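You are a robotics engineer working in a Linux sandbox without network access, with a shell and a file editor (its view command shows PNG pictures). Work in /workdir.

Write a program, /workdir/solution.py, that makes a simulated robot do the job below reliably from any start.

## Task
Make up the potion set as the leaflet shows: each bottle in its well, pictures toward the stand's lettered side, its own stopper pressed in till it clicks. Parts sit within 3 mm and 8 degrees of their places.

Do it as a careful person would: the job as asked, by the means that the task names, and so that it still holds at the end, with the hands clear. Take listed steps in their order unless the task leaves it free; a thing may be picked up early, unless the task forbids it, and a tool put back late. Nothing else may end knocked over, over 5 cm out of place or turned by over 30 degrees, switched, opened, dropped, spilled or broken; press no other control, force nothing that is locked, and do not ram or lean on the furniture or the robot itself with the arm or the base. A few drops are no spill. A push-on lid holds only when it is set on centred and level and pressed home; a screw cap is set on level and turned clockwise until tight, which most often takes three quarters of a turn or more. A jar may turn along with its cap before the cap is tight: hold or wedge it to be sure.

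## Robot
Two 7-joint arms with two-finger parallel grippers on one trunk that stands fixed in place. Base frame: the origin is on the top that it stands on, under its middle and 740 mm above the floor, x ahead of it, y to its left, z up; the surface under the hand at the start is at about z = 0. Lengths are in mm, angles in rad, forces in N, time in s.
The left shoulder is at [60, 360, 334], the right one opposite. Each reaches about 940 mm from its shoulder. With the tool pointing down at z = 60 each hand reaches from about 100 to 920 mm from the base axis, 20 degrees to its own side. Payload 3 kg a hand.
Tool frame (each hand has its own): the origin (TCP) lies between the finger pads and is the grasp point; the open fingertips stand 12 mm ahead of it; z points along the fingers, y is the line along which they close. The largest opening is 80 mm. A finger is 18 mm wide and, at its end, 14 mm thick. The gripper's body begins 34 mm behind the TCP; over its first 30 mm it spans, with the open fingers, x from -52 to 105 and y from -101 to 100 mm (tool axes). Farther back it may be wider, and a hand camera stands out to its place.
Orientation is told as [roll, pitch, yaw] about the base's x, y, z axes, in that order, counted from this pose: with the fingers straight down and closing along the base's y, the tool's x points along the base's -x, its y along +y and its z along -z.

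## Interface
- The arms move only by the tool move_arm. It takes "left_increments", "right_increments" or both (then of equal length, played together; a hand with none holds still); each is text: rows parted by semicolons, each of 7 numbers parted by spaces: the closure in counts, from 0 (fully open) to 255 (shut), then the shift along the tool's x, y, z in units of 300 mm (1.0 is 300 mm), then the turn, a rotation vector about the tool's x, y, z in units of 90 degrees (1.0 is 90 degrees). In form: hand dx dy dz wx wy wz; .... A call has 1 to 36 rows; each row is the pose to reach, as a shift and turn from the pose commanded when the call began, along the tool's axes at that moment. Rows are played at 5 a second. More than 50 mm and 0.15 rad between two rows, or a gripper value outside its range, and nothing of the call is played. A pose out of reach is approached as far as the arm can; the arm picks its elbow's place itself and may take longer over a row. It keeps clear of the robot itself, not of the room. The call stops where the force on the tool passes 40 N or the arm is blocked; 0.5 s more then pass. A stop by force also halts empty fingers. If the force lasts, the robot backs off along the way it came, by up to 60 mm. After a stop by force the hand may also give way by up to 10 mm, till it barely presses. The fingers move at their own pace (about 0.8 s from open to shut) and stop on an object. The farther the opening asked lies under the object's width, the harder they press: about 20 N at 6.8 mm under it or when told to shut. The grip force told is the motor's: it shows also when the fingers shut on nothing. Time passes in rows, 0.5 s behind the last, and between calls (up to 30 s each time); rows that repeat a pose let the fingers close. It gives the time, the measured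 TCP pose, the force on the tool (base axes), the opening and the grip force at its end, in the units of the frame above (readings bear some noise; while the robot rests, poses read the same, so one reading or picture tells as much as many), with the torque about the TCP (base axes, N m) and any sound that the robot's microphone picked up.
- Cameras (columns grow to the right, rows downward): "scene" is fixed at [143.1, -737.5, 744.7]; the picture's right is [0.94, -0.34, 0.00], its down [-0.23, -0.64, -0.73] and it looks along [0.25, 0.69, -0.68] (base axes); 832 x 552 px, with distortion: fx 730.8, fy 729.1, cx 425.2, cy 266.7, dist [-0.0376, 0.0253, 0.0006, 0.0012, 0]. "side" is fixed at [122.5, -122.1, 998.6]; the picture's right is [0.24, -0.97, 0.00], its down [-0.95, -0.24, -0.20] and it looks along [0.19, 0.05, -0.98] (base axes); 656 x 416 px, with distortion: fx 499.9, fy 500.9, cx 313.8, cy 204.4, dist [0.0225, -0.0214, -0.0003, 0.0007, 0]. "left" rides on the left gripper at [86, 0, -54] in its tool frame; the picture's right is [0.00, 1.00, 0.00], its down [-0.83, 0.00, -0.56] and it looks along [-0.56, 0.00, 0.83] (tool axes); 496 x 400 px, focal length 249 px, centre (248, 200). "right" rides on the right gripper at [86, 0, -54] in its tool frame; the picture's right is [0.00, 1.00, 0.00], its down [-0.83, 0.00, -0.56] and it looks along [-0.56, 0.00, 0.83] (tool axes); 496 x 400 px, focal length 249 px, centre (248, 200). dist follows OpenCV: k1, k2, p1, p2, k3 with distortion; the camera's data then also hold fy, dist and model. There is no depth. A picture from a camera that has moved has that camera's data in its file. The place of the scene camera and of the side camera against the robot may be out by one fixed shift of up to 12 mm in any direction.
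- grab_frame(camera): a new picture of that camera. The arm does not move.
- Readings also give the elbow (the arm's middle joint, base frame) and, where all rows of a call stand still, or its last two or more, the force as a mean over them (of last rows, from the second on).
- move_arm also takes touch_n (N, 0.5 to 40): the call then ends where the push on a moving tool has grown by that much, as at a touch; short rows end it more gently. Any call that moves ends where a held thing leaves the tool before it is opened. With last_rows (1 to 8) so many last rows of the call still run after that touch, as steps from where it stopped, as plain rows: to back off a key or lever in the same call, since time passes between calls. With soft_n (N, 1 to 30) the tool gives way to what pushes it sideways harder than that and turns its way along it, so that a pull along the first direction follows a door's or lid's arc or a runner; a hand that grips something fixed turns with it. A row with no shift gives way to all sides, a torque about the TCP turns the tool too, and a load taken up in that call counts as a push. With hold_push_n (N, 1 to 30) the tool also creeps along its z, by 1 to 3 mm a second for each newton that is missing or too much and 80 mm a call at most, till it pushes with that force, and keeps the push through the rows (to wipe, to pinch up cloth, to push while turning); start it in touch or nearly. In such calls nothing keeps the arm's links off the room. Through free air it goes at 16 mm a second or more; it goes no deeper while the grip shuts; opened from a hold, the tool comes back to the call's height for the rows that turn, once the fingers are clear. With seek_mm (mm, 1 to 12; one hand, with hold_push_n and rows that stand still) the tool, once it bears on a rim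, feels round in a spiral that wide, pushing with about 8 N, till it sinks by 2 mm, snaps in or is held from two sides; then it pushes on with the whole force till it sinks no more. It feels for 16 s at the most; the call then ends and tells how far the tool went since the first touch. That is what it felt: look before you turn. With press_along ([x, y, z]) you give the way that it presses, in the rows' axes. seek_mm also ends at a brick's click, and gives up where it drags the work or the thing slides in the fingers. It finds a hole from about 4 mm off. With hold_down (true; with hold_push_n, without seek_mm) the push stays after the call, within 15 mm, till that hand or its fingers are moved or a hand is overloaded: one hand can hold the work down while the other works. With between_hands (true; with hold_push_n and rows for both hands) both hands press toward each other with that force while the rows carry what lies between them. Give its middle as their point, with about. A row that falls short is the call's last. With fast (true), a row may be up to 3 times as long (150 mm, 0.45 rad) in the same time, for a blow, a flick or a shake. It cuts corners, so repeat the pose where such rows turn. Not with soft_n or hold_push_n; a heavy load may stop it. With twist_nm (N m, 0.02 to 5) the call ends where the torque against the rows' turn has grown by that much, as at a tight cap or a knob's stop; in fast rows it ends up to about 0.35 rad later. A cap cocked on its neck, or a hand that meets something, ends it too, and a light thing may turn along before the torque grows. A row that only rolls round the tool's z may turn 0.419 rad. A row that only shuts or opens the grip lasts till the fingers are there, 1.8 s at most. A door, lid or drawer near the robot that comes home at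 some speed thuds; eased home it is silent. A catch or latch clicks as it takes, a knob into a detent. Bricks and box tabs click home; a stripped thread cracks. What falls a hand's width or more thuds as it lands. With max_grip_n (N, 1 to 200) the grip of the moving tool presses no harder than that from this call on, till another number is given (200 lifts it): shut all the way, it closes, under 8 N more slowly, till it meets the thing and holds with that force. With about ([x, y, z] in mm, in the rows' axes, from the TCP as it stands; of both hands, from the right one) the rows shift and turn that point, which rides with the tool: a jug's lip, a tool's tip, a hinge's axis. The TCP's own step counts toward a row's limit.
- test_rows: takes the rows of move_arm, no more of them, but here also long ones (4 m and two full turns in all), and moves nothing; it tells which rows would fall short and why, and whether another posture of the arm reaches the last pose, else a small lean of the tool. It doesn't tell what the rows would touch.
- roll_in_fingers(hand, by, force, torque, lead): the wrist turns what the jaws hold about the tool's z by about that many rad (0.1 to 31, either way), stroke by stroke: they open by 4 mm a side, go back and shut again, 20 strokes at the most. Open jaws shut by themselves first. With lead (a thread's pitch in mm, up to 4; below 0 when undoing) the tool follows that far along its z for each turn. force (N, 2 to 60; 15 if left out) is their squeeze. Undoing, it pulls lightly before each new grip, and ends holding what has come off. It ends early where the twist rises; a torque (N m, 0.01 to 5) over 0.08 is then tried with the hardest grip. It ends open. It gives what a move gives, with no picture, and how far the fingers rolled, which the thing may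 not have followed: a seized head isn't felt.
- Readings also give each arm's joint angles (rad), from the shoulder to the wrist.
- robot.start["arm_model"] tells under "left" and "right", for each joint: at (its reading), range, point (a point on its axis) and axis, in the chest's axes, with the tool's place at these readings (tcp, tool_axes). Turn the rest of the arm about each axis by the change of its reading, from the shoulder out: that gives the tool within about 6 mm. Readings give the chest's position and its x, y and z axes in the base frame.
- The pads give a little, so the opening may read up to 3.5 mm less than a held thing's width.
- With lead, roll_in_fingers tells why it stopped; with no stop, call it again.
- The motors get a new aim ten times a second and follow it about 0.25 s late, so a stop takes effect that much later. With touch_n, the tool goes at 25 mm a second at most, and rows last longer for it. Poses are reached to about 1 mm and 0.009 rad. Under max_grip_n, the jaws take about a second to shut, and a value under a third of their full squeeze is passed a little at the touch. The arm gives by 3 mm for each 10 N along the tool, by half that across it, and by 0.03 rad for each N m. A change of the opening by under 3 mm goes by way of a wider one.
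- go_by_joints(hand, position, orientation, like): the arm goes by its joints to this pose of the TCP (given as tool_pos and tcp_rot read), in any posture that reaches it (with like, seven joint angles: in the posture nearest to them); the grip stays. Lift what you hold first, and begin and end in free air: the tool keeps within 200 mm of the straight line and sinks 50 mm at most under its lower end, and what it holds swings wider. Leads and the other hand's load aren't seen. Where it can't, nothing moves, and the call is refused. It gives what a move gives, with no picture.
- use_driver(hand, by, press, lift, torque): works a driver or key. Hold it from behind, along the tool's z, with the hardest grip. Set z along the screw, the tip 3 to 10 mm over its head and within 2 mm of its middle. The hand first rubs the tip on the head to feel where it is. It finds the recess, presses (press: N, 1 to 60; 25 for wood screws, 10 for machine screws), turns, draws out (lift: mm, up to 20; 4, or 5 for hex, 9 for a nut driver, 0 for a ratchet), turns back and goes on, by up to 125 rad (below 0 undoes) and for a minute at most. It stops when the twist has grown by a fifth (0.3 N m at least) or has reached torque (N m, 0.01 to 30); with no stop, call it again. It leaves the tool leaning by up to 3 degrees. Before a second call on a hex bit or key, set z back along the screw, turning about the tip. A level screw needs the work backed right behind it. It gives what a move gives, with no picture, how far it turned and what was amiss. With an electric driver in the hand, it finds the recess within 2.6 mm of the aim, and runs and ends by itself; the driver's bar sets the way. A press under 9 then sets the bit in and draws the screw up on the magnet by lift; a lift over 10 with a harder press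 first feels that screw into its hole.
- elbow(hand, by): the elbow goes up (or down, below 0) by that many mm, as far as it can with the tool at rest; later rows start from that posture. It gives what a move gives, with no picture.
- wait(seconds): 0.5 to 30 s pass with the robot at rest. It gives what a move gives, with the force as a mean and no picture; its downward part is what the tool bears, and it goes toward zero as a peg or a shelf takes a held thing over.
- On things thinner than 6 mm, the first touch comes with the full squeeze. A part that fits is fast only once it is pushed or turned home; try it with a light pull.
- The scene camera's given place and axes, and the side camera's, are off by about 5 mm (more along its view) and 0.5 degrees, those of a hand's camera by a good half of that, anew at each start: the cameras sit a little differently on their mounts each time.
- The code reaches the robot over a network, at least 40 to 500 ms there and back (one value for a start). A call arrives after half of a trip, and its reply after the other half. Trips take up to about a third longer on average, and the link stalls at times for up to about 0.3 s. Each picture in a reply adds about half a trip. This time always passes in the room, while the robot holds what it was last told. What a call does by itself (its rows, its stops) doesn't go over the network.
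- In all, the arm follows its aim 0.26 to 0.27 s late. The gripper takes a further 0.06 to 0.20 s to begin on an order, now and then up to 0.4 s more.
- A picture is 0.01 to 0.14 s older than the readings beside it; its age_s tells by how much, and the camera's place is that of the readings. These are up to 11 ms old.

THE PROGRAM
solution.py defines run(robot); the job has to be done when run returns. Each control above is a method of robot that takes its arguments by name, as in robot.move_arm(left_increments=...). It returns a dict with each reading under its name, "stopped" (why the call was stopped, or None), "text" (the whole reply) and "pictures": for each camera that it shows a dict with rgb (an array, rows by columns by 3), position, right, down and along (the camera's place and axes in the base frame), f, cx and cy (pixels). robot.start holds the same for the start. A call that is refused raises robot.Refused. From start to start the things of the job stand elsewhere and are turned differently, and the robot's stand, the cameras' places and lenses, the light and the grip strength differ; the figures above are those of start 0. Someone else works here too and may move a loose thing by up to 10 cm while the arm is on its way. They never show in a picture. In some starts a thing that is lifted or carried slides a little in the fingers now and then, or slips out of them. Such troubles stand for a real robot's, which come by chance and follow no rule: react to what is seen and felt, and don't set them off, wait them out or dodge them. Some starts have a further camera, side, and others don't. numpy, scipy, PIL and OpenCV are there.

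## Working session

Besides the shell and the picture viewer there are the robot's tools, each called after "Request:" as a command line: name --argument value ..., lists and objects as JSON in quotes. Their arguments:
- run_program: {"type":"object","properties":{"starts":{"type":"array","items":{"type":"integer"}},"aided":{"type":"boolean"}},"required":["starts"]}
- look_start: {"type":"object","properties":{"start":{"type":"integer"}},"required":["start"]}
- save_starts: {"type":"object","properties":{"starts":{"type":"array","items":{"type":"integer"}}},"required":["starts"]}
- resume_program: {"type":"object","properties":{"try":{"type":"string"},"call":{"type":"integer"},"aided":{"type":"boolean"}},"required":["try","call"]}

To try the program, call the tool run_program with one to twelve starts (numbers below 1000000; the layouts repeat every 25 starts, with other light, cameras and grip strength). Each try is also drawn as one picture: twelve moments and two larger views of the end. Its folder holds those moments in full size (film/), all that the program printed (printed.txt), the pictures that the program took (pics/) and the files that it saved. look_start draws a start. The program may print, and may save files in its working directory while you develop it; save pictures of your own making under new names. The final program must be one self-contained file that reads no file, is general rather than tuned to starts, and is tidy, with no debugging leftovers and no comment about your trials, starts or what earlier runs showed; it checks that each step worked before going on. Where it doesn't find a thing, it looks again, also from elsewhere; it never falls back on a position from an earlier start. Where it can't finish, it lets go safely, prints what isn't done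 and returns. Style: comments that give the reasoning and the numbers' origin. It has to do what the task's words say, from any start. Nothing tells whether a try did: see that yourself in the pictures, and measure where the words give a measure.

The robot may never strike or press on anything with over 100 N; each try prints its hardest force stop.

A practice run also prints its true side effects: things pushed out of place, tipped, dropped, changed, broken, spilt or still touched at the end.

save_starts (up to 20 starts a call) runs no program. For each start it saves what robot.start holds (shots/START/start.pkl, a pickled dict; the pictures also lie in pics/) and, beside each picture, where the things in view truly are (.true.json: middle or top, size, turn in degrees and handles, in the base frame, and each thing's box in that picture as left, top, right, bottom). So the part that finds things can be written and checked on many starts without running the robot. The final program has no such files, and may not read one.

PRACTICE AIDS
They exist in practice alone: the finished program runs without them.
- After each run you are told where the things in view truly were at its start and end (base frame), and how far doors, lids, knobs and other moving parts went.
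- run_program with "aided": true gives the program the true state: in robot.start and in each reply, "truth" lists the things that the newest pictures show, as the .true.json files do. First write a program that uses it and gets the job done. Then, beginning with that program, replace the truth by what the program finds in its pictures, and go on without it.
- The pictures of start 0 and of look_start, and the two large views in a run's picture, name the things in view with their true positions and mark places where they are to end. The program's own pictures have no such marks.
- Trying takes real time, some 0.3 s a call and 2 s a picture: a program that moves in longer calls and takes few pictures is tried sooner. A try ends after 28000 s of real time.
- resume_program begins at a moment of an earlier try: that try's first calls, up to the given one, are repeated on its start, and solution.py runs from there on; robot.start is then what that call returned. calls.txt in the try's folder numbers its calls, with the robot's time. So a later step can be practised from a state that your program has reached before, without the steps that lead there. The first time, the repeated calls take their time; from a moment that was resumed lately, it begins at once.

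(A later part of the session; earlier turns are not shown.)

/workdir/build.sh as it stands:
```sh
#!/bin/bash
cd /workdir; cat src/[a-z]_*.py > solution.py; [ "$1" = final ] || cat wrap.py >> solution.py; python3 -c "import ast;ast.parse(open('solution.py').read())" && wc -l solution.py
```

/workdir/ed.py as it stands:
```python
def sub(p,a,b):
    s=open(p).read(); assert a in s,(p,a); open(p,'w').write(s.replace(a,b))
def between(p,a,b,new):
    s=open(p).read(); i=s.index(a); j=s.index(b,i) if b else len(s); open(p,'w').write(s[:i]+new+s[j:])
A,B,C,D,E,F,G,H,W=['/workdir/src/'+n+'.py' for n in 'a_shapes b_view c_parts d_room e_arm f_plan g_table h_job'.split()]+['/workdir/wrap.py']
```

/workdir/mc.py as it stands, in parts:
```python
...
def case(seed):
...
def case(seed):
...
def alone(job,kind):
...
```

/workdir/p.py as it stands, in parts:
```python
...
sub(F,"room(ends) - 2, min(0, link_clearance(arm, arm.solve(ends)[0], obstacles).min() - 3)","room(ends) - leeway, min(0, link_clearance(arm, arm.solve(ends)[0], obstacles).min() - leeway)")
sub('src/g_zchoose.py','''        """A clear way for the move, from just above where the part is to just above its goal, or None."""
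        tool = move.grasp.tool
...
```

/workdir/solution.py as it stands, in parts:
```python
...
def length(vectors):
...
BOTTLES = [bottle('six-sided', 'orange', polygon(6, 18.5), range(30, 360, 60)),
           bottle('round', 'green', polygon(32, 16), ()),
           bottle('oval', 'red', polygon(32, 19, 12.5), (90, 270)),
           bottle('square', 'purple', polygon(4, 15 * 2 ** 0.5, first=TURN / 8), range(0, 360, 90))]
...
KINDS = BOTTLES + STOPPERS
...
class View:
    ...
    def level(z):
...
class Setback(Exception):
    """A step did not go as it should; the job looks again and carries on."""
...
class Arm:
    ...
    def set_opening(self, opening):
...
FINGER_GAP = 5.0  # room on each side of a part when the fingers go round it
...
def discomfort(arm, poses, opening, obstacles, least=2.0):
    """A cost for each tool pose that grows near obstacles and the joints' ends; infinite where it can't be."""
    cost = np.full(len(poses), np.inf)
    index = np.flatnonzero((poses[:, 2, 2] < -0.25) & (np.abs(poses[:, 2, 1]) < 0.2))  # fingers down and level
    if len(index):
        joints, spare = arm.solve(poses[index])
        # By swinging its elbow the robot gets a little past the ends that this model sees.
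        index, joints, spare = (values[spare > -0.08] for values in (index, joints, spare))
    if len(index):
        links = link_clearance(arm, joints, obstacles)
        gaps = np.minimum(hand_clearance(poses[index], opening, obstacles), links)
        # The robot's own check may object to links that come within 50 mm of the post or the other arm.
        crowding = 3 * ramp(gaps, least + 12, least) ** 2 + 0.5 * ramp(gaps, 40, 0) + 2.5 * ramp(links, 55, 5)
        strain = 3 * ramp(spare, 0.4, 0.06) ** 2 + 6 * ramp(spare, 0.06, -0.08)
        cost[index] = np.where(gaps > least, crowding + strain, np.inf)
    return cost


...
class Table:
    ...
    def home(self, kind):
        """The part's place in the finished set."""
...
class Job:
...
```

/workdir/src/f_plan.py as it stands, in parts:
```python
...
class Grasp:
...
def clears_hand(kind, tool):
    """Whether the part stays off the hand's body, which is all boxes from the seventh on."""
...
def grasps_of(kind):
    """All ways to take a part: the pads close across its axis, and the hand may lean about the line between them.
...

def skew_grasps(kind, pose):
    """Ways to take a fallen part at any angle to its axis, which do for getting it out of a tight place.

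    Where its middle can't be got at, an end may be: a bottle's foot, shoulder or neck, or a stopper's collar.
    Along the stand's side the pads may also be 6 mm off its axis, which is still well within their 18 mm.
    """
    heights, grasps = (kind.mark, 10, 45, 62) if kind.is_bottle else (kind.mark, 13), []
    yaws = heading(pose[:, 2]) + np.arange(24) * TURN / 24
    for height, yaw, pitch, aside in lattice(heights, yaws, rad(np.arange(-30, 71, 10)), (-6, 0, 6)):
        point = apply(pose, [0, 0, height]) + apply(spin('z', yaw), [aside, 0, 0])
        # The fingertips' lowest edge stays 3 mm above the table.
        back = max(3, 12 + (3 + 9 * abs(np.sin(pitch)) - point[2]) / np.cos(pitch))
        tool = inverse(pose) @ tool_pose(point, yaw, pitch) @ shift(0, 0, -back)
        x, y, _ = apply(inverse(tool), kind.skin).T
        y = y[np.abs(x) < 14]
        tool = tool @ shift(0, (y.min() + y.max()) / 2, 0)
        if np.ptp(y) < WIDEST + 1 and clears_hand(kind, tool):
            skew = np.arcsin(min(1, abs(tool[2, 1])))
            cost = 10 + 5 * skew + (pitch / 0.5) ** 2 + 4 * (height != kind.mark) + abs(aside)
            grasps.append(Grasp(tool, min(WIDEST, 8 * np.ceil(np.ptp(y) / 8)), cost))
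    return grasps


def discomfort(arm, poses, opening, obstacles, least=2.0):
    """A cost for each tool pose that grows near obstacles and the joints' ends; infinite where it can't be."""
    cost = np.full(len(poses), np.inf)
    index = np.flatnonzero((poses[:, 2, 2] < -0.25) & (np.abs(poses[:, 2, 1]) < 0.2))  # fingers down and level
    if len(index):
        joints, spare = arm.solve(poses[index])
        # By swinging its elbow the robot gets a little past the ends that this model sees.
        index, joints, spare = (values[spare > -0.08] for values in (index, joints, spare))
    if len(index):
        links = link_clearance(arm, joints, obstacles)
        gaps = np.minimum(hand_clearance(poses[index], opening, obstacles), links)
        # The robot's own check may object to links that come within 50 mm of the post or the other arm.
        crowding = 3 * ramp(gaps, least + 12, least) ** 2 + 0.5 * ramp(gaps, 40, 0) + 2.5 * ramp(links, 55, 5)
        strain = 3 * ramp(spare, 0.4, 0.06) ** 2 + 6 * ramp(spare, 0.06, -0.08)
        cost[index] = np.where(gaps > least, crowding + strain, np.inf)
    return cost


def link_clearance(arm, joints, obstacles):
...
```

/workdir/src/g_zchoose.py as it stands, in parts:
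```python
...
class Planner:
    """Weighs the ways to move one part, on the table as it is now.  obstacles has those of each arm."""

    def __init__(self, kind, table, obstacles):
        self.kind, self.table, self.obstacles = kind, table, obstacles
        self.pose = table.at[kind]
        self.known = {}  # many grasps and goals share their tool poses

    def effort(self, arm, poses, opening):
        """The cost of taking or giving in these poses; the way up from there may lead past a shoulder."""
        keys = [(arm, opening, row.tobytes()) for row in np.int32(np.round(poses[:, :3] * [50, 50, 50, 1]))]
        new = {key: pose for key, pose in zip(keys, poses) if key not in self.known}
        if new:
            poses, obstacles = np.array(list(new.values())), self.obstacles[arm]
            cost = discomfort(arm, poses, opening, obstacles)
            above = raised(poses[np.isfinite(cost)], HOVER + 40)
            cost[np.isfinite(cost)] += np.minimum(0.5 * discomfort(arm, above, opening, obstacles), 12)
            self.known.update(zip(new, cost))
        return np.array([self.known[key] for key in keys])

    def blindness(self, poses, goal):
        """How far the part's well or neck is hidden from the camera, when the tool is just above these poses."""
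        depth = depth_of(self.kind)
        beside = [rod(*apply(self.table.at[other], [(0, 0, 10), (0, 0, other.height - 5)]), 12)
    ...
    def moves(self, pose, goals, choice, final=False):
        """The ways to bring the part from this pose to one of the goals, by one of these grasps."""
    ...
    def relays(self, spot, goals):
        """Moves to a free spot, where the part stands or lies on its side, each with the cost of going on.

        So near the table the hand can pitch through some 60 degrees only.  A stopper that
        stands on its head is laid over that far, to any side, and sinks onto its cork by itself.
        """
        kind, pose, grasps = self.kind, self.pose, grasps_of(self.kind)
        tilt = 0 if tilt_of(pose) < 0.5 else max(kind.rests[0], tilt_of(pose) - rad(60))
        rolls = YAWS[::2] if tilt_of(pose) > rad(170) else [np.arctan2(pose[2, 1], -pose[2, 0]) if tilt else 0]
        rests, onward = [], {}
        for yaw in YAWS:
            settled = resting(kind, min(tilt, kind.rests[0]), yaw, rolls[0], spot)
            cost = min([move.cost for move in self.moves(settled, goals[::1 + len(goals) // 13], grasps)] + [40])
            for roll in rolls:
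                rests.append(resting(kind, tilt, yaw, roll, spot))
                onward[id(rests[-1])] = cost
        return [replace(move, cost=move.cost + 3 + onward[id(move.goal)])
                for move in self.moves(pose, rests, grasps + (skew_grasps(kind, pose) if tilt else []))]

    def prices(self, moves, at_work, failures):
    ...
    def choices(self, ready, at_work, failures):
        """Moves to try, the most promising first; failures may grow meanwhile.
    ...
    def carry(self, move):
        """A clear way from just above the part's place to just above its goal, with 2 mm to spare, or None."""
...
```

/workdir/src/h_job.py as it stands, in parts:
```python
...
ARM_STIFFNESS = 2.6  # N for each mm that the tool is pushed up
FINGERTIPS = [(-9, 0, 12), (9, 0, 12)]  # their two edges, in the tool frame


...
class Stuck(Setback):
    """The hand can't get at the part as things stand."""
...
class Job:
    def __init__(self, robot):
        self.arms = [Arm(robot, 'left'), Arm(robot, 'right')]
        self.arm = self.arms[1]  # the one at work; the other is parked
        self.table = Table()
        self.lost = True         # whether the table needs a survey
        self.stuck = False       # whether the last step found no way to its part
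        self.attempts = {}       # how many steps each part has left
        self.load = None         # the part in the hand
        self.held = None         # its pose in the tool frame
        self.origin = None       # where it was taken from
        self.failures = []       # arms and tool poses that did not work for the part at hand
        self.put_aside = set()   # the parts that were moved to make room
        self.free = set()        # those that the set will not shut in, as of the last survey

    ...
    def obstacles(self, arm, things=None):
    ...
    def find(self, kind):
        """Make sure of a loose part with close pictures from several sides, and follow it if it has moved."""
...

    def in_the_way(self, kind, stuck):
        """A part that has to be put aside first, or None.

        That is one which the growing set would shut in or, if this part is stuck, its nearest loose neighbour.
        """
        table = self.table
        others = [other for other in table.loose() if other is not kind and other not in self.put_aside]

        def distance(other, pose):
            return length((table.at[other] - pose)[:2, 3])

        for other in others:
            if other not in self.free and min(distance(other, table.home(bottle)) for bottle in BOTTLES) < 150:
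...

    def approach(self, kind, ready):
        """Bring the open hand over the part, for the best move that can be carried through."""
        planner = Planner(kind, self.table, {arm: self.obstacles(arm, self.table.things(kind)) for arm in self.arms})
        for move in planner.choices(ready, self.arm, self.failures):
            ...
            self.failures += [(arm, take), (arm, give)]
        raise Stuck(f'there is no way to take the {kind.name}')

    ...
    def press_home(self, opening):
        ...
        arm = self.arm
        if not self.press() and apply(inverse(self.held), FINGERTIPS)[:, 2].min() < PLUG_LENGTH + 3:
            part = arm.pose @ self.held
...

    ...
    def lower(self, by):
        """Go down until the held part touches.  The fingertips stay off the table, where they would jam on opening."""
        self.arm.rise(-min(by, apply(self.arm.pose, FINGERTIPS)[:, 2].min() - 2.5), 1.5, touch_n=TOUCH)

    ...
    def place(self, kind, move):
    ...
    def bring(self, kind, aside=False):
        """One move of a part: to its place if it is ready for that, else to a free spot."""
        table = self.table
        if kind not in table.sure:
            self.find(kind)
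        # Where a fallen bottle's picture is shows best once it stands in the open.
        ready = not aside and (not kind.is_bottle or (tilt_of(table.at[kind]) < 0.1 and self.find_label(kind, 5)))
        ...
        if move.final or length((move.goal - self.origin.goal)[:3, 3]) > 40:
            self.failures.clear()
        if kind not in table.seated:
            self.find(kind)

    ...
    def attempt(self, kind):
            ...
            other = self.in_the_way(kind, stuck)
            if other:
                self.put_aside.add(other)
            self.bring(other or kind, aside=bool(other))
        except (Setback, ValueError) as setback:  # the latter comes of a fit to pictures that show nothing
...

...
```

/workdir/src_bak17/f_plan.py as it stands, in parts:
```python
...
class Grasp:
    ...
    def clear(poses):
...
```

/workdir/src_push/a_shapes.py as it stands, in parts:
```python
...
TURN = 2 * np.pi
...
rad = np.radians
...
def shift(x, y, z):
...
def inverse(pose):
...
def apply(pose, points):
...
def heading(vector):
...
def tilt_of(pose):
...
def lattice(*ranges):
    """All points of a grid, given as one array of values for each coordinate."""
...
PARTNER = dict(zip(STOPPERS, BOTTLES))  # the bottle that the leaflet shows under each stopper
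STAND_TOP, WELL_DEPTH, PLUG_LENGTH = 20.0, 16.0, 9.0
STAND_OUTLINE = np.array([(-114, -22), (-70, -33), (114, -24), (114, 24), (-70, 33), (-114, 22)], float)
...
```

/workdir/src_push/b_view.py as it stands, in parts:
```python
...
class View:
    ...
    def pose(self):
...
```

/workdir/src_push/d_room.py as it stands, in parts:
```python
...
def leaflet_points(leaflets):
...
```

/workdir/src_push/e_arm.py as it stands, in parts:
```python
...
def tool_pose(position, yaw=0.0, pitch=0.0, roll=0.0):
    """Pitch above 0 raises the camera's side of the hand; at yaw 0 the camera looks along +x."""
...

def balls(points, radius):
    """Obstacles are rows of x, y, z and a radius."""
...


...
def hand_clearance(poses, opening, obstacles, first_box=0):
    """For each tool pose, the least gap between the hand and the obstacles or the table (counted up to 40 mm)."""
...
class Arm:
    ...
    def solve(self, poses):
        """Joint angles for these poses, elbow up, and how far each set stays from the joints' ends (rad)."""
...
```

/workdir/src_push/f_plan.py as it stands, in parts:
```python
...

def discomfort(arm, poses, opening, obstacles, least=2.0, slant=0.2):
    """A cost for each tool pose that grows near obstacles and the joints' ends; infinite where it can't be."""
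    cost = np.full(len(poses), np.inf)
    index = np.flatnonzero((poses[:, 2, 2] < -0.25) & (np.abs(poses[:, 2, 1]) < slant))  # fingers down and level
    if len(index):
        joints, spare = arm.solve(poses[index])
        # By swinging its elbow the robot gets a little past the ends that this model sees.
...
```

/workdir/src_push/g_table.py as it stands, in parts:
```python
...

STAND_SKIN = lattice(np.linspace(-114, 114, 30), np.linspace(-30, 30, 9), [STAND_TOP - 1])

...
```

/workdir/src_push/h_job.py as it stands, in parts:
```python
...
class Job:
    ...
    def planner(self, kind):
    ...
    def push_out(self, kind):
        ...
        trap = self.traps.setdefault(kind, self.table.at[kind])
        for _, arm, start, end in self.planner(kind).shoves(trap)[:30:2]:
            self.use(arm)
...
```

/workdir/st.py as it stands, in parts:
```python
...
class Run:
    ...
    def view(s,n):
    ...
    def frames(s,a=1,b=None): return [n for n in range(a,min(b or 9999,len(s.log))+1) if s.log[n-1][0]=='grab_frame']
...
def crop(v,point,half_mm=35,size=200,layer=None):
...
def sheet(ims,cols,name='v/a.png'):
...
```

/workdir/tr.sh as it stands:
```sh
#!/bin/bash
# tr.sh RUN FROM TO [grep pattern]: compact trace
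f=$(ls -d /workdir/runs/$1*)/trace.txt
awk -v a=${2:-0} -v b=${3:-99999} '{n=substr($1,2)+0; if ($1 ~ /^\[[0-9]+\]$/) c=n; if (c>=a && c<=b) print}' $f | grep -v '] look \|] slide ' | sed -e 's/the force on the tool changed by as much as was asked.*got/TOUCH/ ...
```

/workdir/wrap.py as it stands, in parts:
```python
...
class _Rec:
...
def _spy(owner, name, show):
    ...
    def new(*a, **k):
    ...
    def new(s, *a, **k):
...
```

```bash
cd /workdir && W=150 ./tr.sh 052_start10017 200 290 'approach|SETBACK|in_hand' | head -14; W=150 ./tr.sh 052_start10007 547 1210 'bring|SETBACK|search_p.* square|approach' | awk '/SETBACK|approach/{print p2; print p1; print} {p2=p1;p1=$0}' | cut -c1-120; cat > t116.py <<'E'
exec(open('st.py').read())
r=Run('052_start10007'); p=[235,-75,20]
sheet([crop(r.view(n),p,75,240) for n in r.frames(476,500)+r.frames(1190,1204)][:10],5)
E
python3 t116.py
```

```text
[200] approach six-sided bottle right cost 1.8 final True width 32 height 45 lean 10 goal [ 289.96 -106.26 4. ] yaw 19.8 tilt 0.0
[210] in_hand belief [-10.9 0.24 58.89] yaw -119.3 tilt 169.2 moved 14.8
[210] SETBACK the six-sided bottle slid in the fingers
[214] in_hand belief [-10.9 0.24 58.89] yaw -119.3 tilt 169.2 moved 0.0
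[244] approach six-sided bottle left cost 0.7 final True width 32 height 45 lean 0 goal [ 289.96 -106.26 4. ] yaw 19.8 tilt 0.0
[254] in_hand belief [ 0.39 0.39 63.19] yaw 60.9 tilt 179.8 moved 20.2
[254] SETBACK the six-sided bottle slid in the fingers
[258] in_hand belief [ 0.39 0.39 63.19] yaw 60.9 tilt 179.8 moved 0.0
[274] approach six-sided bottle left cost 0.8 final True width 32 height 45 lean 0 goal [ 289.96 -106.26 4. ] yaw 19.8 tilt 0.0
[284] in_hand belief [-0.6 0. 44.39] yaw -60.0 tilt 180.0 moved 0.0
[288] in_hand belief [-0.6 0. 44.39] yaw -60.0 tilt 180.0 moved 0.0
[290] in_hand belief [-0.6 0. 44.39] yaw -60.0 tilt 180.0 moved 0.0
[563] search_part square bottle [259.53 -69.61 0. ] yaw 98.9 tilt 0.0 score 0.26
[563] search_propped square bottle [280.22 -75.51 58.97] yaw -168.3 tilt 128.8 score 0.39
[563] SETBACK there is no way to take the square bottle
[610] search_part square bottle [223.49 -69.98 15.64] yaw 101.1 tilt 90.0 score 0.39
[610] == bring crystal stopper {'aside': True}
[619] approach crystal stopper left cost 6.4 final False width 21 height 24 lean 10 goal [ 390. -240. 0.] yaw 0.0 tilt 0
[661] search_part square bottle [231.94 -68.37 9.79] yaw 95.4 tilt 37.7 score 0.59
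[661] search_propped square bottle [232. -68.41 9.78] yaw 8.1 tilt 37.6 score 0.59
[661] SETBACK there is no way to take the square bottle
[724] search_part square bottle [232.18 -68.18 9.37] yaw 96.5 tilt 37.8 score 0.67
[724] search_propped square bottle [280.51 -70.33 56.14] yaw 13.6 tilt 129.9 score 0.35
[724] SETBACK there is no way to take the square bottle
[787] search_part square bottle [232.25 -68.97 9.32] yaw 96.1 tilt 37.4 score 0.68
[787] search_propped square bottle [282.56 -78.14 61.22] yaw -93.6 tilt 128.0 score 0.36
[787] SETBACK there is no way to take the square bottle
[850] search_part square bottle [232.11 -68.21 9.52] yaw 95.9 tilt 37.8 score 0.66
[850] search_propped square bottle [281.21 -79.68 60.35] yaw -165.1 tilt 126.6 score 0.36
[850] SETBACK there is no way to take the square bottle
[913] search_part square bottle [232.05 -68.82 9.48] yaw 96.1 tilt 37.3 score 0.67
[913] search_propped square bottle [286.14 -78.79 45.57] yaw -103.9 tilt 112.5 score 0.29
[913] SETBACK there is no way to take the square bottle
[976] search_part square bottle [232.05 -68.29 9.6 ] yaw 95.6 tilt 37.9 score 0.66
[976] search_propped square bottle [280.65 -70.67 56.46] yaw -89.6 tilt 129.6 score 0.35
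[976] SETBACK there is no way to take the square bottle
[1023] search_part square bottle [232.09 -68.61 9.78] yaw 95.9 tilt 37.7 score 0.76
[1023] == bring crystal stopper {'aside': False}
[1026] approach crystal stopper left cost 2.7 final True width 21 height 24 lean 0 goal [278.1 29.16 65. ] yaw 5.4 tilt 
[1026] approach crystal stopper left cost 2.7 final True width 21 height 24 lean 0 goal [278.1 29.16 65. ] yaw 5.4 tilt 
[1048] == bring toadstool stopper {'aside': False}
[1051] approach toadstool stopper left cost 2.6 final True width 26 height 34 lean 10 goal [283.62 -26.19 65. ] yaw -54.
[1051] approach toadstool stopper left cost 2.6 final True width 26 height 34 lean 10 goal [283.62 -26.19 65. ] yaw -54.
[1073] == bring eyeball stopper {'aside': False}
[1076] approach eyeball stopper left cost 3.9 final True width 23 height 27 lean -20 goal [289.01 -82.68 65. ] yaw -10.0
[1073] == bring eyeball stopper {'aside': False}
[1076] approach eyeball stopper left cost 3.9 final True width 23 height 27 lean -20 goal [289.01 -82.68 65. ] yaw -10.0
[1088] SETBACK TEST let the eyeball stopper go
[1135] search_part square bottle [232.22 -68.58 9.7 ] yaw 95.8 tilt 37.5 score 0.77
[1135] == bring eyeball stopper {'aside': False}
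[1154] approach eyeball stopper right cost 11.5 final True width 23 height 28 lean -50 goal [289.1 -82.72 65. ] yaw 139.
[1194] search_part square bottle [232.58 -67.77 8.87] yaw 95.5 tilt 36.9 score 0.68
[1194] search_propped square bottle [279.35 -79.92 55.45] yaw -43.0 tilt 126.5 score 0.41
[1203] approach square bottle left cost 11.8 final False width 30 height 44 lean 50 goal [ 390. -240. 0.] yaw 90.0 tilt 
```

View /workdir/v/a.png

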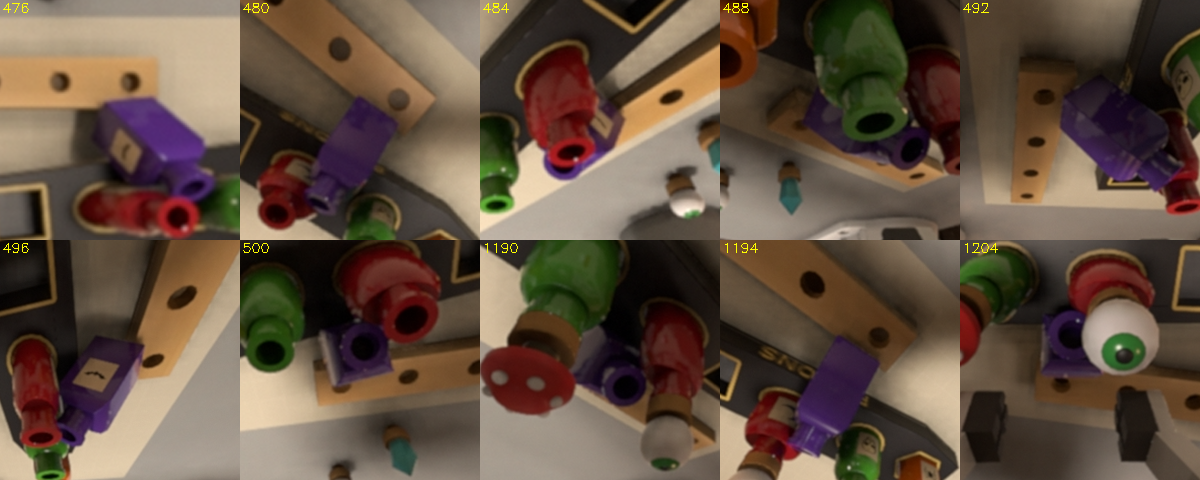

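```bash
cd /workdir && cp src_bak44/*.py src/ && python3 - <<'E'
exec(open('ed.py').read()); Z='src/g_zchoose.py'
between(F,'def skew_grasps(','def discomfort(','''def skew_grasps(kind, pose, tight):
    """Ways to take a fallen part at any angle to its axis, which do for getting it to a better place.

    Where its middle can't be got at, an end may be: a bottle's foot, shoulder or neck, or a stopper's collar or plug.
    With tight, the fingers open 4 mm less, one may be the higher, and the pads (18 mm wide) may be 6 mm off the axis.
    """
    heights, grasps = (kind.mark, 10, 45, 62) if kind.is_bottle else (kind.mark, 13, 4), []
    yaws, pitches = heading(pose[:, 2]) + np.arange(24) * TURN / 24, rad(np.arange(-30, 71, 10))
    gap, sides = (FINGER_GAP - 2, np.arange(-1, 2)) if tight else (FINGER_GAP, np.zeros(1))
    for height, yaw, pitch, roll, aside in lattice(heights, yaws, pitches, rad(10) * sides, 6 * sides):
        tool = tool_pose(apply(pose, [0, 0, height]), yaw, pitch, roll) @ shift(aside, 0, 0)
        x, y, _ = apply(inverse(tool) @ pose, kind.skin).T
        y = y[np.abs(x) < 9 + gap]
        tool, opening = tool @ shift(0, (y.min() + y.max()) / 2, 0), 4 * np.ceil(np.ptp(y) / 4) + 2 * gap
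        # The fingertips' lowest corner stays 2.5 mm above the table, and yet they have to reach past the axis.
        lowest = tool[2, 3] - np.abs(tool[2, :3]) @ [9, opening / 2 + 14, 12]
        back = max(3, (lowest - 2.5) / tool[2, 2])
        tool = inverse(pose) @ tool @ shift(0, 0, -back)
        if opening <= 80 and back < 11 and clears_hand(kind, tool):
            skew = np.arcsin(min(1, abs(tool[2, 1])))
            cost = 10 + 5 * skew + (pitch / 0.5) ** 2 + 4 * (height != kind.mark) + 10 * abs(roll) + abs(aside)
            grasps.append(Grasp(tool, opening - 2 * FINGER_GAP, cost))
    return grasps


''')
sub(F,'''def discomfort(arm, poses, opening, obstacles, least=2.0):
    """A cost for each tool pose that grows near obstacles and the joints' ends; infinite where it can't be."""
''','''def discomfort(arm, poses, opening, obstacles, least=2.0, slant=0.2):
    """A cost for each tool pose that grows near obstacles and the joints' ends; infinite where it can't be.

    The fingers have to point down, and the line between them may slope by slant at most.
    """
''')
sub(F,"< 0.2))  # fingers down and level","< slant))")
sub(Z,'''    """Weighs the ways to move one part, on the table as it is now.  obstacles has those of each arm."""

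    def __init__(self, kind, table, obstacles):
        self.kind, self.table, self.obstacles = kind, table, obstacles
        self.pose = table.at[kind]
        self.known = {}  # many grasps and goals share their tool poses
''','''    """Weighs the ways to move one part, on the table as it is now.  obstacles has those of each arm.

    With tight it also weighs the awkward grasps, which are many and take long to go through.
    """

    def __init__(self, kind, table, obstacles, tight):
        self.kind, self.table, self.obstacles, self.tight = kind, table, obstacles, tight
        self.pose = table.at[kind]
        self.known = {}  # many grasps and goals share their tool poses

    @cached_property
    def all_grasps(self):
        fallen = tilt_of(self.pose) > 0.5
        return grasps_of(self.kind) + (skew_grasps(self.kind, self.pose, self.tight) if fallen else [])
''')
sub(Z,'''            poses, obstacles = np.array(list(new.values())), self.obstacles[arm]
            cost = discomfort(arm, poses, opening, obstacles)
''','''            poses, obstacles, slant = np.array(list(new.values())), self.obstacles[arm], 0.45 if self.tight else 0.2
            cost = discomfort(arm, poses, opening, obstacles, slant=slant)
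''')
sub(Z,"discomfort(arm, above, opening, obstacles), 12)","discomfort(arm, above, opening, obstacles, slant=slant), 12)")
sub(Z,'''        return [replace(move, cost=move.cost + 3 + onward[id(move.goal)])
                for move in self.moves(pose, rests, grasps + (skew_grasps(kind, pose) if tilt else []))]
''','''        return [replace(move, cost=move.cost + 3 + onward[id(move.goal)])
                for move in self.moves(pose, rests, self.all_grasps)]
''')
sub(G,"STAND_SKIN = lattice(np.linspace(-114, 114, 30), np.linspace(-30, 30, 9), [STAND_TOP - 1])",
"""STAND_SKIN = np.array([(x, share * np.interp(x, *STAND_OUTLINE[:3].T), STAND_TOP - 1)
                       for x, share in lattice(np.linspace(-114, 114, 32), np.linspace(-1, 1, 9))])""")
sub(H,"        self.attempts = {} ","        self.traps = Counter()   # how often that was so for each part since it last moved\n        self.attempts = {} ")
sub(H,'''    def in_the_way(self, kind, stuck):
        """A part that has to be put aside first, or None.

        That is one which the growing set would shut in or, if this part is stuck, its nearest loose neighbour.
        """''','''    def planner(self, kind, *without):
        things = self.table.things(kind, *without)
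        return Planner(kind, self.table, {arm: self.obstacles(arm, things) for arm in self.arms}, kind in self.traps)

    def in_the_way(self, kind, stuck):
        """A part that has to be put aside first, or None.

        That is one which the growing set would shut in or, if this part is stuck, its nearest loose neighbour.
        The last resort is a seated bottle that has no stopper yet, if taking it out would help.
        """''')
sub(H,'''< 130]
''','''< 130]
        if stuck and not near and self.traps[kind] > 1:
            near = [under for top, under in PARTNER.items()
                    if under in table.seated and top not in table.seated and distance(under, table.at[kind]) < 90
                    and any(self.planner(kind, under).choices(False, self.arm, []))]
''')
sub(H,"Planner(kind, self.table, {arm: self.obstacles(arm, self.table.things(kind)) for arm in self.arms})","self.planner(kind)")
sub(H,"        raise Stuck(f'there is no way to take","        self.traps[kind] += 1\n        raise Stuck(f'there is no way to take")
sub(H,"        if kind not in table.sure:\n            self.find(kind)\n        # Where","        if kind not in table.sure or kind in self.traps:  # among other things, a part is easily misjudged from afar\n            self.find(kind)\n        # Where")
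sub(H,"            self.failures.clear()\n        if kind not in table.seated:","            self.failures.clear()\n            del self.traps[kind]\n        if kind not in table.seated:")
sub(H,'''            if other:
                self.put_aside.add(other)
''','''            if other in table.seated:  # it leaves its well only until this part has been got out
                table.seated.remove(other)
                self.bring(other, aside=True)
                other = kind
            if other:
                self.put_aside.add(other)
''')
E
sed -n 1,45p src/a_shapes.py
```

```text
"""Make up the potion set: four bottles into their wells, then a stopper into each.

Everything is measured with the two hand cameras, whose poses the robot gives to
0.1 mm.  Lengths are in mm, angles in rad, forces in N; a pose is a 4 x 4 matrix.
"""
import re
from contextlib import suppress
from copy import copy
from dataclasses import dataclass, field, replace
from functools import lru_cache
from itertools import combinations, pairwise, product
from operator import itemgetter

import cv2
import numpy as np
from scipy import ndimage
from scipy.optimize import least_squares
from scipy.spatial import cKDTree
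from scipy.spatial.transform import Rotation

TURN = 2 * np.pi
YAWS = np.arange(12) * TURN / 12
UP = np.array([0.0, 0.0, 1.0])
rad = np.radians
score_of = itemgetter(0)  # for pairs of a score and what it is for


# ------------------------------------------------------------------ geometry

def frame(axes=np.eye(3), origin=(0, 0, 0)):
    pose = np.eye(4)
    pose[:3, :3], pose[:3, 3] = axes, origin
    return pose


def shift(x, y, z):
    return frame(origin=(x, y, z))


def spin(axis, angle):
    return frame(Rotation.from_euler(axis, angle).as_matrix())


def nudge(six):
    """The pose of a shift (first three numbers) and a rotation vector (last three)."""
```

```bash
cd /workdir && python3 - <<'E'
exec(open('ed.py').read())
sub(A,"import re\n","import re\nfrom collections import Counter\n")
sub(A,"import lru_cache","import cached_property, lru_cache")
sub(E,'def balls(points','''def tips_height(pose, opening):
    """The height of the fingertips' lowest corner."""
    return pose[2, 3] - np.abs(pose[2, :3]) @ [9, opening / 2 + 14, 12]


def balls(points''')
sub(F,'''        # The fingertips' lowest corner stays 2.5 mm above the table, and yet they have to reach past the axis.
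        lowest = tool[2, 3] - np.abs(tool[2, :3]) @ [9, opening / 2 + 14, 12]
        back = max(3, (lowest - 2.5) / tool[2, 2])
''','''        # The fingertips, 12 mm ahead, stay 2.5 mm above the table, and yet they have to reach past the axis.
        back = max(3, (tips_height(tool, opening) - 2.5) / tool[2, 2])
''')
sub(H,"FINGERTIPS = [(-9, 0, 12), (9, 0, 12)]  # their two edges, in the tool frame\n","")
sub(H,"apply(inverse(self.held), FINGERTIPS)[:, 2].min()","tips_height(inverse(self.held), arm.opening)")
sub(H,"apply(self.arm.pose, FINGERTIPS)[:, 2].min()","tips_height(self.arm.pose, self.arm.opening)")
E
grep -n FINGERTIPS src/*; cat > t118.py <<'E'
exec(open('mc.py').read())
def first(job,kind):
    t0=time.time(); pl=job.planner(kind); n=0; fails=[]
    for m in pl.choices(not kind.is_bottle,job.arm,fails):
        n+=1
        if pl.carry(m):
            T=pl.pose@m.grasp.tool
            return 'OK#%d %s c%.0f w%d rpy %s %.0fs'%(n,m.arm.side,m.cost,m.grasp.width,np.degrees(Rotation.from_matrix(T[:3,:3]*[-1,1,-1]).as_euler('xyz')).round(),time.time()-t0)
        fails+=[(m.arm,pl.pose@m.grasp.tool),(m.arm,m.goal@m.grasp.tool)]
    return 'none(%d) %.0fs'%(n,time.time()-t0)
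for seed in [-1,-2,-3,474,548,554,217,137][int(sys.argv[1])::2]:
    job,kind,touched,f=case(seed); tb=job.table; P=tb.at[kind]; alone(job,kind); out=[seed,kind.name]
    out.append(first(job,kind))
    if 'none' in out[-1]:
        job.traps[kind]=2; out.append(first(job,kind))
    if 'none' in out[-1]:
        t0=time.time(); o=job.in_the_way(kind,True); out.append('out: %s %.0fs'%(o and o.name,time.time()-t0))
    print(*out,sep=' | ',flush=True)
E
(OMP_NUM_THREADS=1 timeout 330 python3 t118.py 0 > v/a0.txt 2>&1 &  OMP_NUM_THREADS=1 timeout 330 python3 t118.py 1 > v/a1.txt 2>&1; wait); cat v/a0.txt v/a1.txt
```

```text
-1 | crystal stopper | none(0) 12s | none(0) 34s | out: None 64s
-3 | pumpkin stopper | none(0) 16s | none(0) 58s | out: square bottle 34s
548 | round bottle | OK#1 right c33 w40 rpy [  0.  20. 163.] 4s
217 | eyeball stopper | none(0) 12s | OK#1 right c35 w20 rpy [ 10.   0. -35.] 25s
-2 | pumpkin stopper | none(0) 15s | none(0) 51s | out: None 44s
474 | eyeball stopper | none(30) 26s | OK#3 right c38 w32 rpy [-0. 30. 44.] 24s
554 | pumpkin stopper | none(0) 12s | OK#1 right c36 w32 rpy [-10.   0.  23.] 26s
137 | eyeball stopper | OK#1 right c38 w36 rpy [ 0. 20. 33.] 6s
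```

```bash
cd /workdir && cat > t119.py <<'E'
exec(open('mc.py').read())
seed=int(sys.argv[1]); job,kind,touched,f=case(seed); tb=job.table; P=tb.at[kind]; alone(job,kind)
G=skew_grasps(kind,P,True); res=[]
parts={'leaf':balls(leaflet_points(tb.leaflets),8),'stand':balls(apply(tb.stand,STAND_SKIN),1),'parts':np.vstack([balls(apply(p,k.skin),1) for k,p in tb.at.items() if k is not kind]),'clut':balls(np.vstack([tb.clutter,[[0,0,900]]]),2)}
obs=tb.things(kind)
for w in {g.width for g in G}:
    gs=[g for g in G if g.width==w]; c=hand_clearance([P@g.tool for g in gs],w+10,obs); res+=list(zip(c,gs))
res.sort(key=lambda r:-r[0]); seen=set()
for c,g in res[:40]:
    T=P@g.tool; rpy=tuple(np.degrees(Rotation.from_matrix(T[:3,:3]*[-1,1,-1]).as_euler('xyz')).round().astype(int).tolist())
    if rpy in seen or len(seen)>7: continue
    seen.add(rpy); s=''
    for a in job.arms:
        j,sp=a.solve(T[None]); s+=' %s spare %.2f link %.0f'%(a.side[0],sp[0],link_clearance(a,j,job.obstacles(a,obs))[0])
    print('%.1f'%c,rpy,g.width,'h%.0f'%g.tool[2,3],{k:round(float(hand_clearance([T],g.width+10,o)[0]),1) for k,o in parts.items()},s)
print(tb.leaflets)
E
(OMP_NUM_THREADS=1 python3 t119.py -1 > v/a0.txt 2>&1 &  OMP_NUM_THREADS=1 python3 t119.py -2 > v/a1.txt 2>&1; wait); cat v/a0.txt v/a1.txt; sed -n 1,60p src/d_room.py
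```

```text
-4.8 (0, 10, -19) 24.0 h8 {'leaf': -3.5, 'stand': -4.1, 'parts': -4.8, 'clut': 10.0}  l spare 0.98 link 2 r spare 0.74 link 2
-5.1 (-10, 20, -19) 32.0 h17 {'leaf': -3.7, 'stand': -5.1, 'parts': -4.1, 'clut': 10.0}  l spare 0.97 link -4 r spare 0.89 link -4
-5.1 (0, 20, -34) 36.0 h29 {'leaf': -4.6, 'stand': -4.9, 'parts': -5.1, 'clut': 10.0}  l spare 0.94 link 4 r spare 0.73 link 4
-5.6 (10, 0, -34) 40.0 h23 {'leaf': 10.0, 'stand': -5.6, 'parts': -3.7, 'clut': 10.0}  l spare 1.04 link 5 r spare 0.53 link 5
-5.6 (0, 20, -19) 32.0 h19 {'leaf': -1.6, 'stand': -5.6, 'parts': -4.1, 'clut': 10.0}  l spare 0.93 link 1 r spare 0.80 link 1
-5.7 (10, 20, -19) 28.0 h32 {'leaf': 10.0, 'stand': -5.7, 'parts': -4.9, 'clut': 10.0}  l spare 0.92 link 15 r spare 0.70 link 15
-5.9 (-10, 10, -19) 28.0 h13 {'leaf': -1.3, 'stand': -5.2, 'parts': -5.9, 'clut': 10.0}  l spare 1.02 link -3 r spare 0.81 link -3
-5.9 (10, 10, -34) 36.0 h31 {'leaf': 10.0, 'stand': -4.6, 'parts': -5.9, 'clut': 10.0}  l spare 1.01 link 10 r spare 0.60 link 10
[(np.float64(510.1242880791075), np.float64(-0.0004914976134350373), np.float64(-355.8281852859811), np.float64(135.45314109993052)), (np.float64(493.20924486423365), np.float64(0.005303439401528437), np.float64(64.17181471401892), np.float64(693.1436950426612))]
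4.4 (-10, 0, 131) 40.0 h21 {'leaf': 4.7, 'stand': 10.0, 'parts': 4.4, 'clut': 10.0}  l spare 0.82 link 1 r spare 0.49 link 1
1.0 (10, 0, -79) 32.0 h17 {'leaf': 1.1, 'stand': 9.5, 'parts': 1.0, 'clut': 10.0}  l spare 0.97 link -12 r spare -0.16 link -12
0.5 (-10, -10, 131) 40.0 h21 {'leaf': 3.2, 'stand': 0.5, 'parts': 3.3, 'clut': 10.0}  l spare 0.74 link 8 r spare 0.55 link 8
0.5 (-10, 0, 116) 36.0 h15 {'leaf': 0.5, 'stand': 10.0, 'parts': 1.5, 'clut': 10.0}  l spare 0.58 link -1 r spare 0.47 link -1
-0.6 (-10, 0, 101) 32.0 h14 {'leaf': -0.6, 'stand': 10.0, 'parts': 0.3, 'clut': 10.0}  l spare 0.33 link -7 r spare 0.48 link -7
-1.2 (10, 30, -34) 40.0 h21 {'leaf': -1.2, 'stand': -0.4, 'parts': 0.2, 'clut': 10.0}  l spare 0.76 link 14 r spare 0.72 link 14
-1.4 (-10, -10, 116) 40.0 h22 {'leaf': -0.3, 'stand': 7.7, 'parts': -1.4, 'clut': 10.0}  l spare 0.54 link 1 r spare 0.52 link 1
-1.6 (-10, -10, 101) 32.0 h17 {'leaf': -1.6, 'stand': 10.0, 'parts': 3.1, 'clut': 10.0}  l spare 0.34 link 3 r spare 0.45 link 3
[(np.float64(517.1023361724366), np.float64(-0.0014321175407931847), np.float64(-347.7768636940461), np.float64(131.9160062850139)), (np.float64(508.13029676780155), np.float64(-0.0025351199049606266), np.float64(72.2231363059539), np.float64(688.0290614003459))]


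# ---------------------------------------------------- what else is on the table

LEAFLET_SLOPE = rad(63)  # a leaflet leans back on its own foot, and is 265 mm high


def find_leaflets(views):
    """The leaflets, from their print seen in two pictures.  Each is (x at y = 0, dx / dy, least y, greatest y)."""
    sift, matcher, points = cv2.SIFT_create(1500), cv2.BFMatcher(), [np.zeros((0, 3))]
    marks = [sift.detectAndCompute(cv2.cvtColor(view.raw, cv2.COLOR_RGB2GRAY), view.clear) for view in views]
    sights = [(view, *mark) for view, mark in zip(views, marks) if len(mark[0]) > 1]
    for (a, keys_a, codes_a), (b, keys_b, codes_b) in combinations(sights, 2):
        pairs = [m for m, n in matcher.knnMatch(codes_a, codes_b, k=2) if m.distance < 0.8 * n.distance]
        base = b.pose[:3, 3] - a.pose[:3, 3]
        if not pairs or length(base) < 80:
            continue
        ray_a = a.rays(np.array([keys_a[m.queryIdx].pt for m in pairs]))
        ray_b = b.rays(np.array([keys_b[m.trainIdx].pt for m in pairs]))
        square = np.cross(ray_a, ray_b)
        reach = (np.cross(base, ray_b) * square).sum(1) / np.maximum(length(square) ** 2, 1e-6)
        meet = (np.abs(unit(square) @ base) < 6) & (length(square) > 0.15) & (reach > 0)
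        points.append(a.pose[:3, 3] + ray_a[meet] * reach[meet, None])
    points = np.vstack(points)
    points = points[(points[:, 2] > 25) & (points[:, 2] < 280) & (points[:, 0] > 400) & (points[:, 0] < 850)]
    foot, y = points[:, 0] - points[:, 2] / np.tan(LEAFLET_SLOPE), points[:, 1]
    leaflets, taken = [], []
    while len(y) >= 12 and len(leaflets) < 3:
        # A sheet is 420 mm wide: try one about each point, at each likely slant.
        on = max(((np.abs(foot - foot[i] - slant * (y - y[i])) < 6) & (np.abs(y - y[i]) < 220)
                  for i in range(0, len(y), 1 + len(y) // 150) for slant in np.arange(-0.3, 0.31, 0.03)), key=np.sum)
        if on.sum() < 12:
            break
        slant, x = np.polyfit(y[on], foot[on], 1) if np.ptp(y[on]) > 100 else (0, foot[on].min() - 10)
        low, high = np.percentile(y[on], [2, 98])
        # What was not seen of a sheet may lie to either side, but not in front of another sheet.
        spare = max(30, 420 - (high - low))
        leaflets.append((x, slant, max([low - spare] + [end for end in taken if end < low]),
                         min([high + spare] + [end for end in taken if end > high])))
        taken += [low, high]
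        rest = (y < low - 30) | (y > high + 30)
        foot, y = foot[rest], y[rest]
    return leaflets


def leaflet_points(leaflets):
    sheets = [np.zeros((0, 3))]
    for x, slant, low, high in leaflets:
        y, z = lattice(np.arange(low, high + 1, 9), np.arange(0, 270, 9)).T
        sheets.append(np.c_[x + slant * y + z / np.tan(LEAFLET_SLOPE), y, z])
    return np.vstack(sheets)


def before_leaflets(leaflets, places):
    x, y = places[:, 0], places[:, 1]
    return np.all([x > -1e9] + [(y < low) | (y > high) | (x < x0 + slant * y + 5)
                                for x0, slant, low, high in leaflets], 0)


def find_clutter(views, known, leaflets):
```

```bash
cd /workdir && python3 - <<'E'
exec(open('ed.py').read()); Z='src/g_zchoose.py'
sub(F,"least=2.0, slant=0.2):","least=2.0, tight=False):")
sub(F,"    The fingers have to point down, and the line between them may slope by slant at most.\n",
"    The fingers have to point down and be level.  In a tight place the line between them may\n    slope by 27 degrees, and the links, whose balls are generous, may come 4 mm closer.\n")
sub(F,"< slant))","< (0.45 if tight else 0.2)))")
sub(F,"links = link_clearance(arm, joints, obstacles)\n        gaps = np.min","links = link_clearance(arm, joints, obstacles) + 4 * tight\n        gaps = np.min")
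sub(Z,"poses, obstacles, slant = np.array(list(new.values())), self.obstacles[arm], 0.45 if self.tight else 0.2","poses, obstacles = np.array(list(new.values())), self.obstacles[arm]")
sub(Z,"slant=slant","tight=self.tight")
E
cat > stress2.py <<'E'

_otravel, _DROP, _T0 = Job.travel, {}, []
def _travel(job, goal, then=()):
    arm, kind = job.arm, job.load
    if not _DROP:
        _T0.append(time.time())
        _DROP['rng'] = rng = np.random.default_rng(int(np.asarray(arm.robot.start['pictures']['left']['rgb']).sum()))
        _DROP.update({k: not k.is_bottle for k in KINDS}); _DROP[BOTTLES[rng.integers(2, 4)]] = rng.random() < 0.6
    if time.time() - _T0[0] > 1620 and not kind:
        raise RuntimeError('TEST time is up')
    if kind and _DROP[kind] and length((goal @ job.held - job.table.home(kind))[:2, 3]) < 8:
        rng, S = _DROP['rng'], job.table.stand
        for _ in range(4):
            side = np.sign(S[0, 1]) * (1 if rng.random() < 0.8 else -1)
            off = S[:3, :3] @ [rng.uniform(-32, 32), side * rng.uniform(16, 42), 0]
            if _otravel(job, shift(*off) @ goal):
                _DROP[kind] = False
                arm.set_opening(arm.opening + 12)
                job.load = None
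                raise Setback(f'TEST let the {kind.name} go')
    return _otravel(job, goal, then)
Job.travel = _travel
_spy(Job, 'in_the_way', lambda r, s, kind, stuck: '%s stuck %s traps %d -> %s' % (kind.name, stuck, s.traps[kind], r and r.name) if stuck or r else None)
E
sed -i 's/for seed in \[.*\]\[int/for seed in [-2,548][int/' t118.py; (OMP_NUM_THREADS=1 timeout 330 python3 t118.py 0 > v/a0.txt 2>&1 &  OMP_NUM_THREADS=1 timeout 330 python3 t118.py 1 > v/a1.txt 2>&1; wait); cat v/a0.txt v/a1.txt; python3 -m pyflakes --version 2>/dev/null; ./build.sh && cat stress2.py >> solution.py
```

```text
-2 | pumpkin stopper | none(0) 11s | OK#1 right c42 w40 rpy [-10.   0. 131.] 26s
548 | round bottle | OK#1 right c33 w40 rpy [  0.  20. 163.] 5s
2349 solution.py
```

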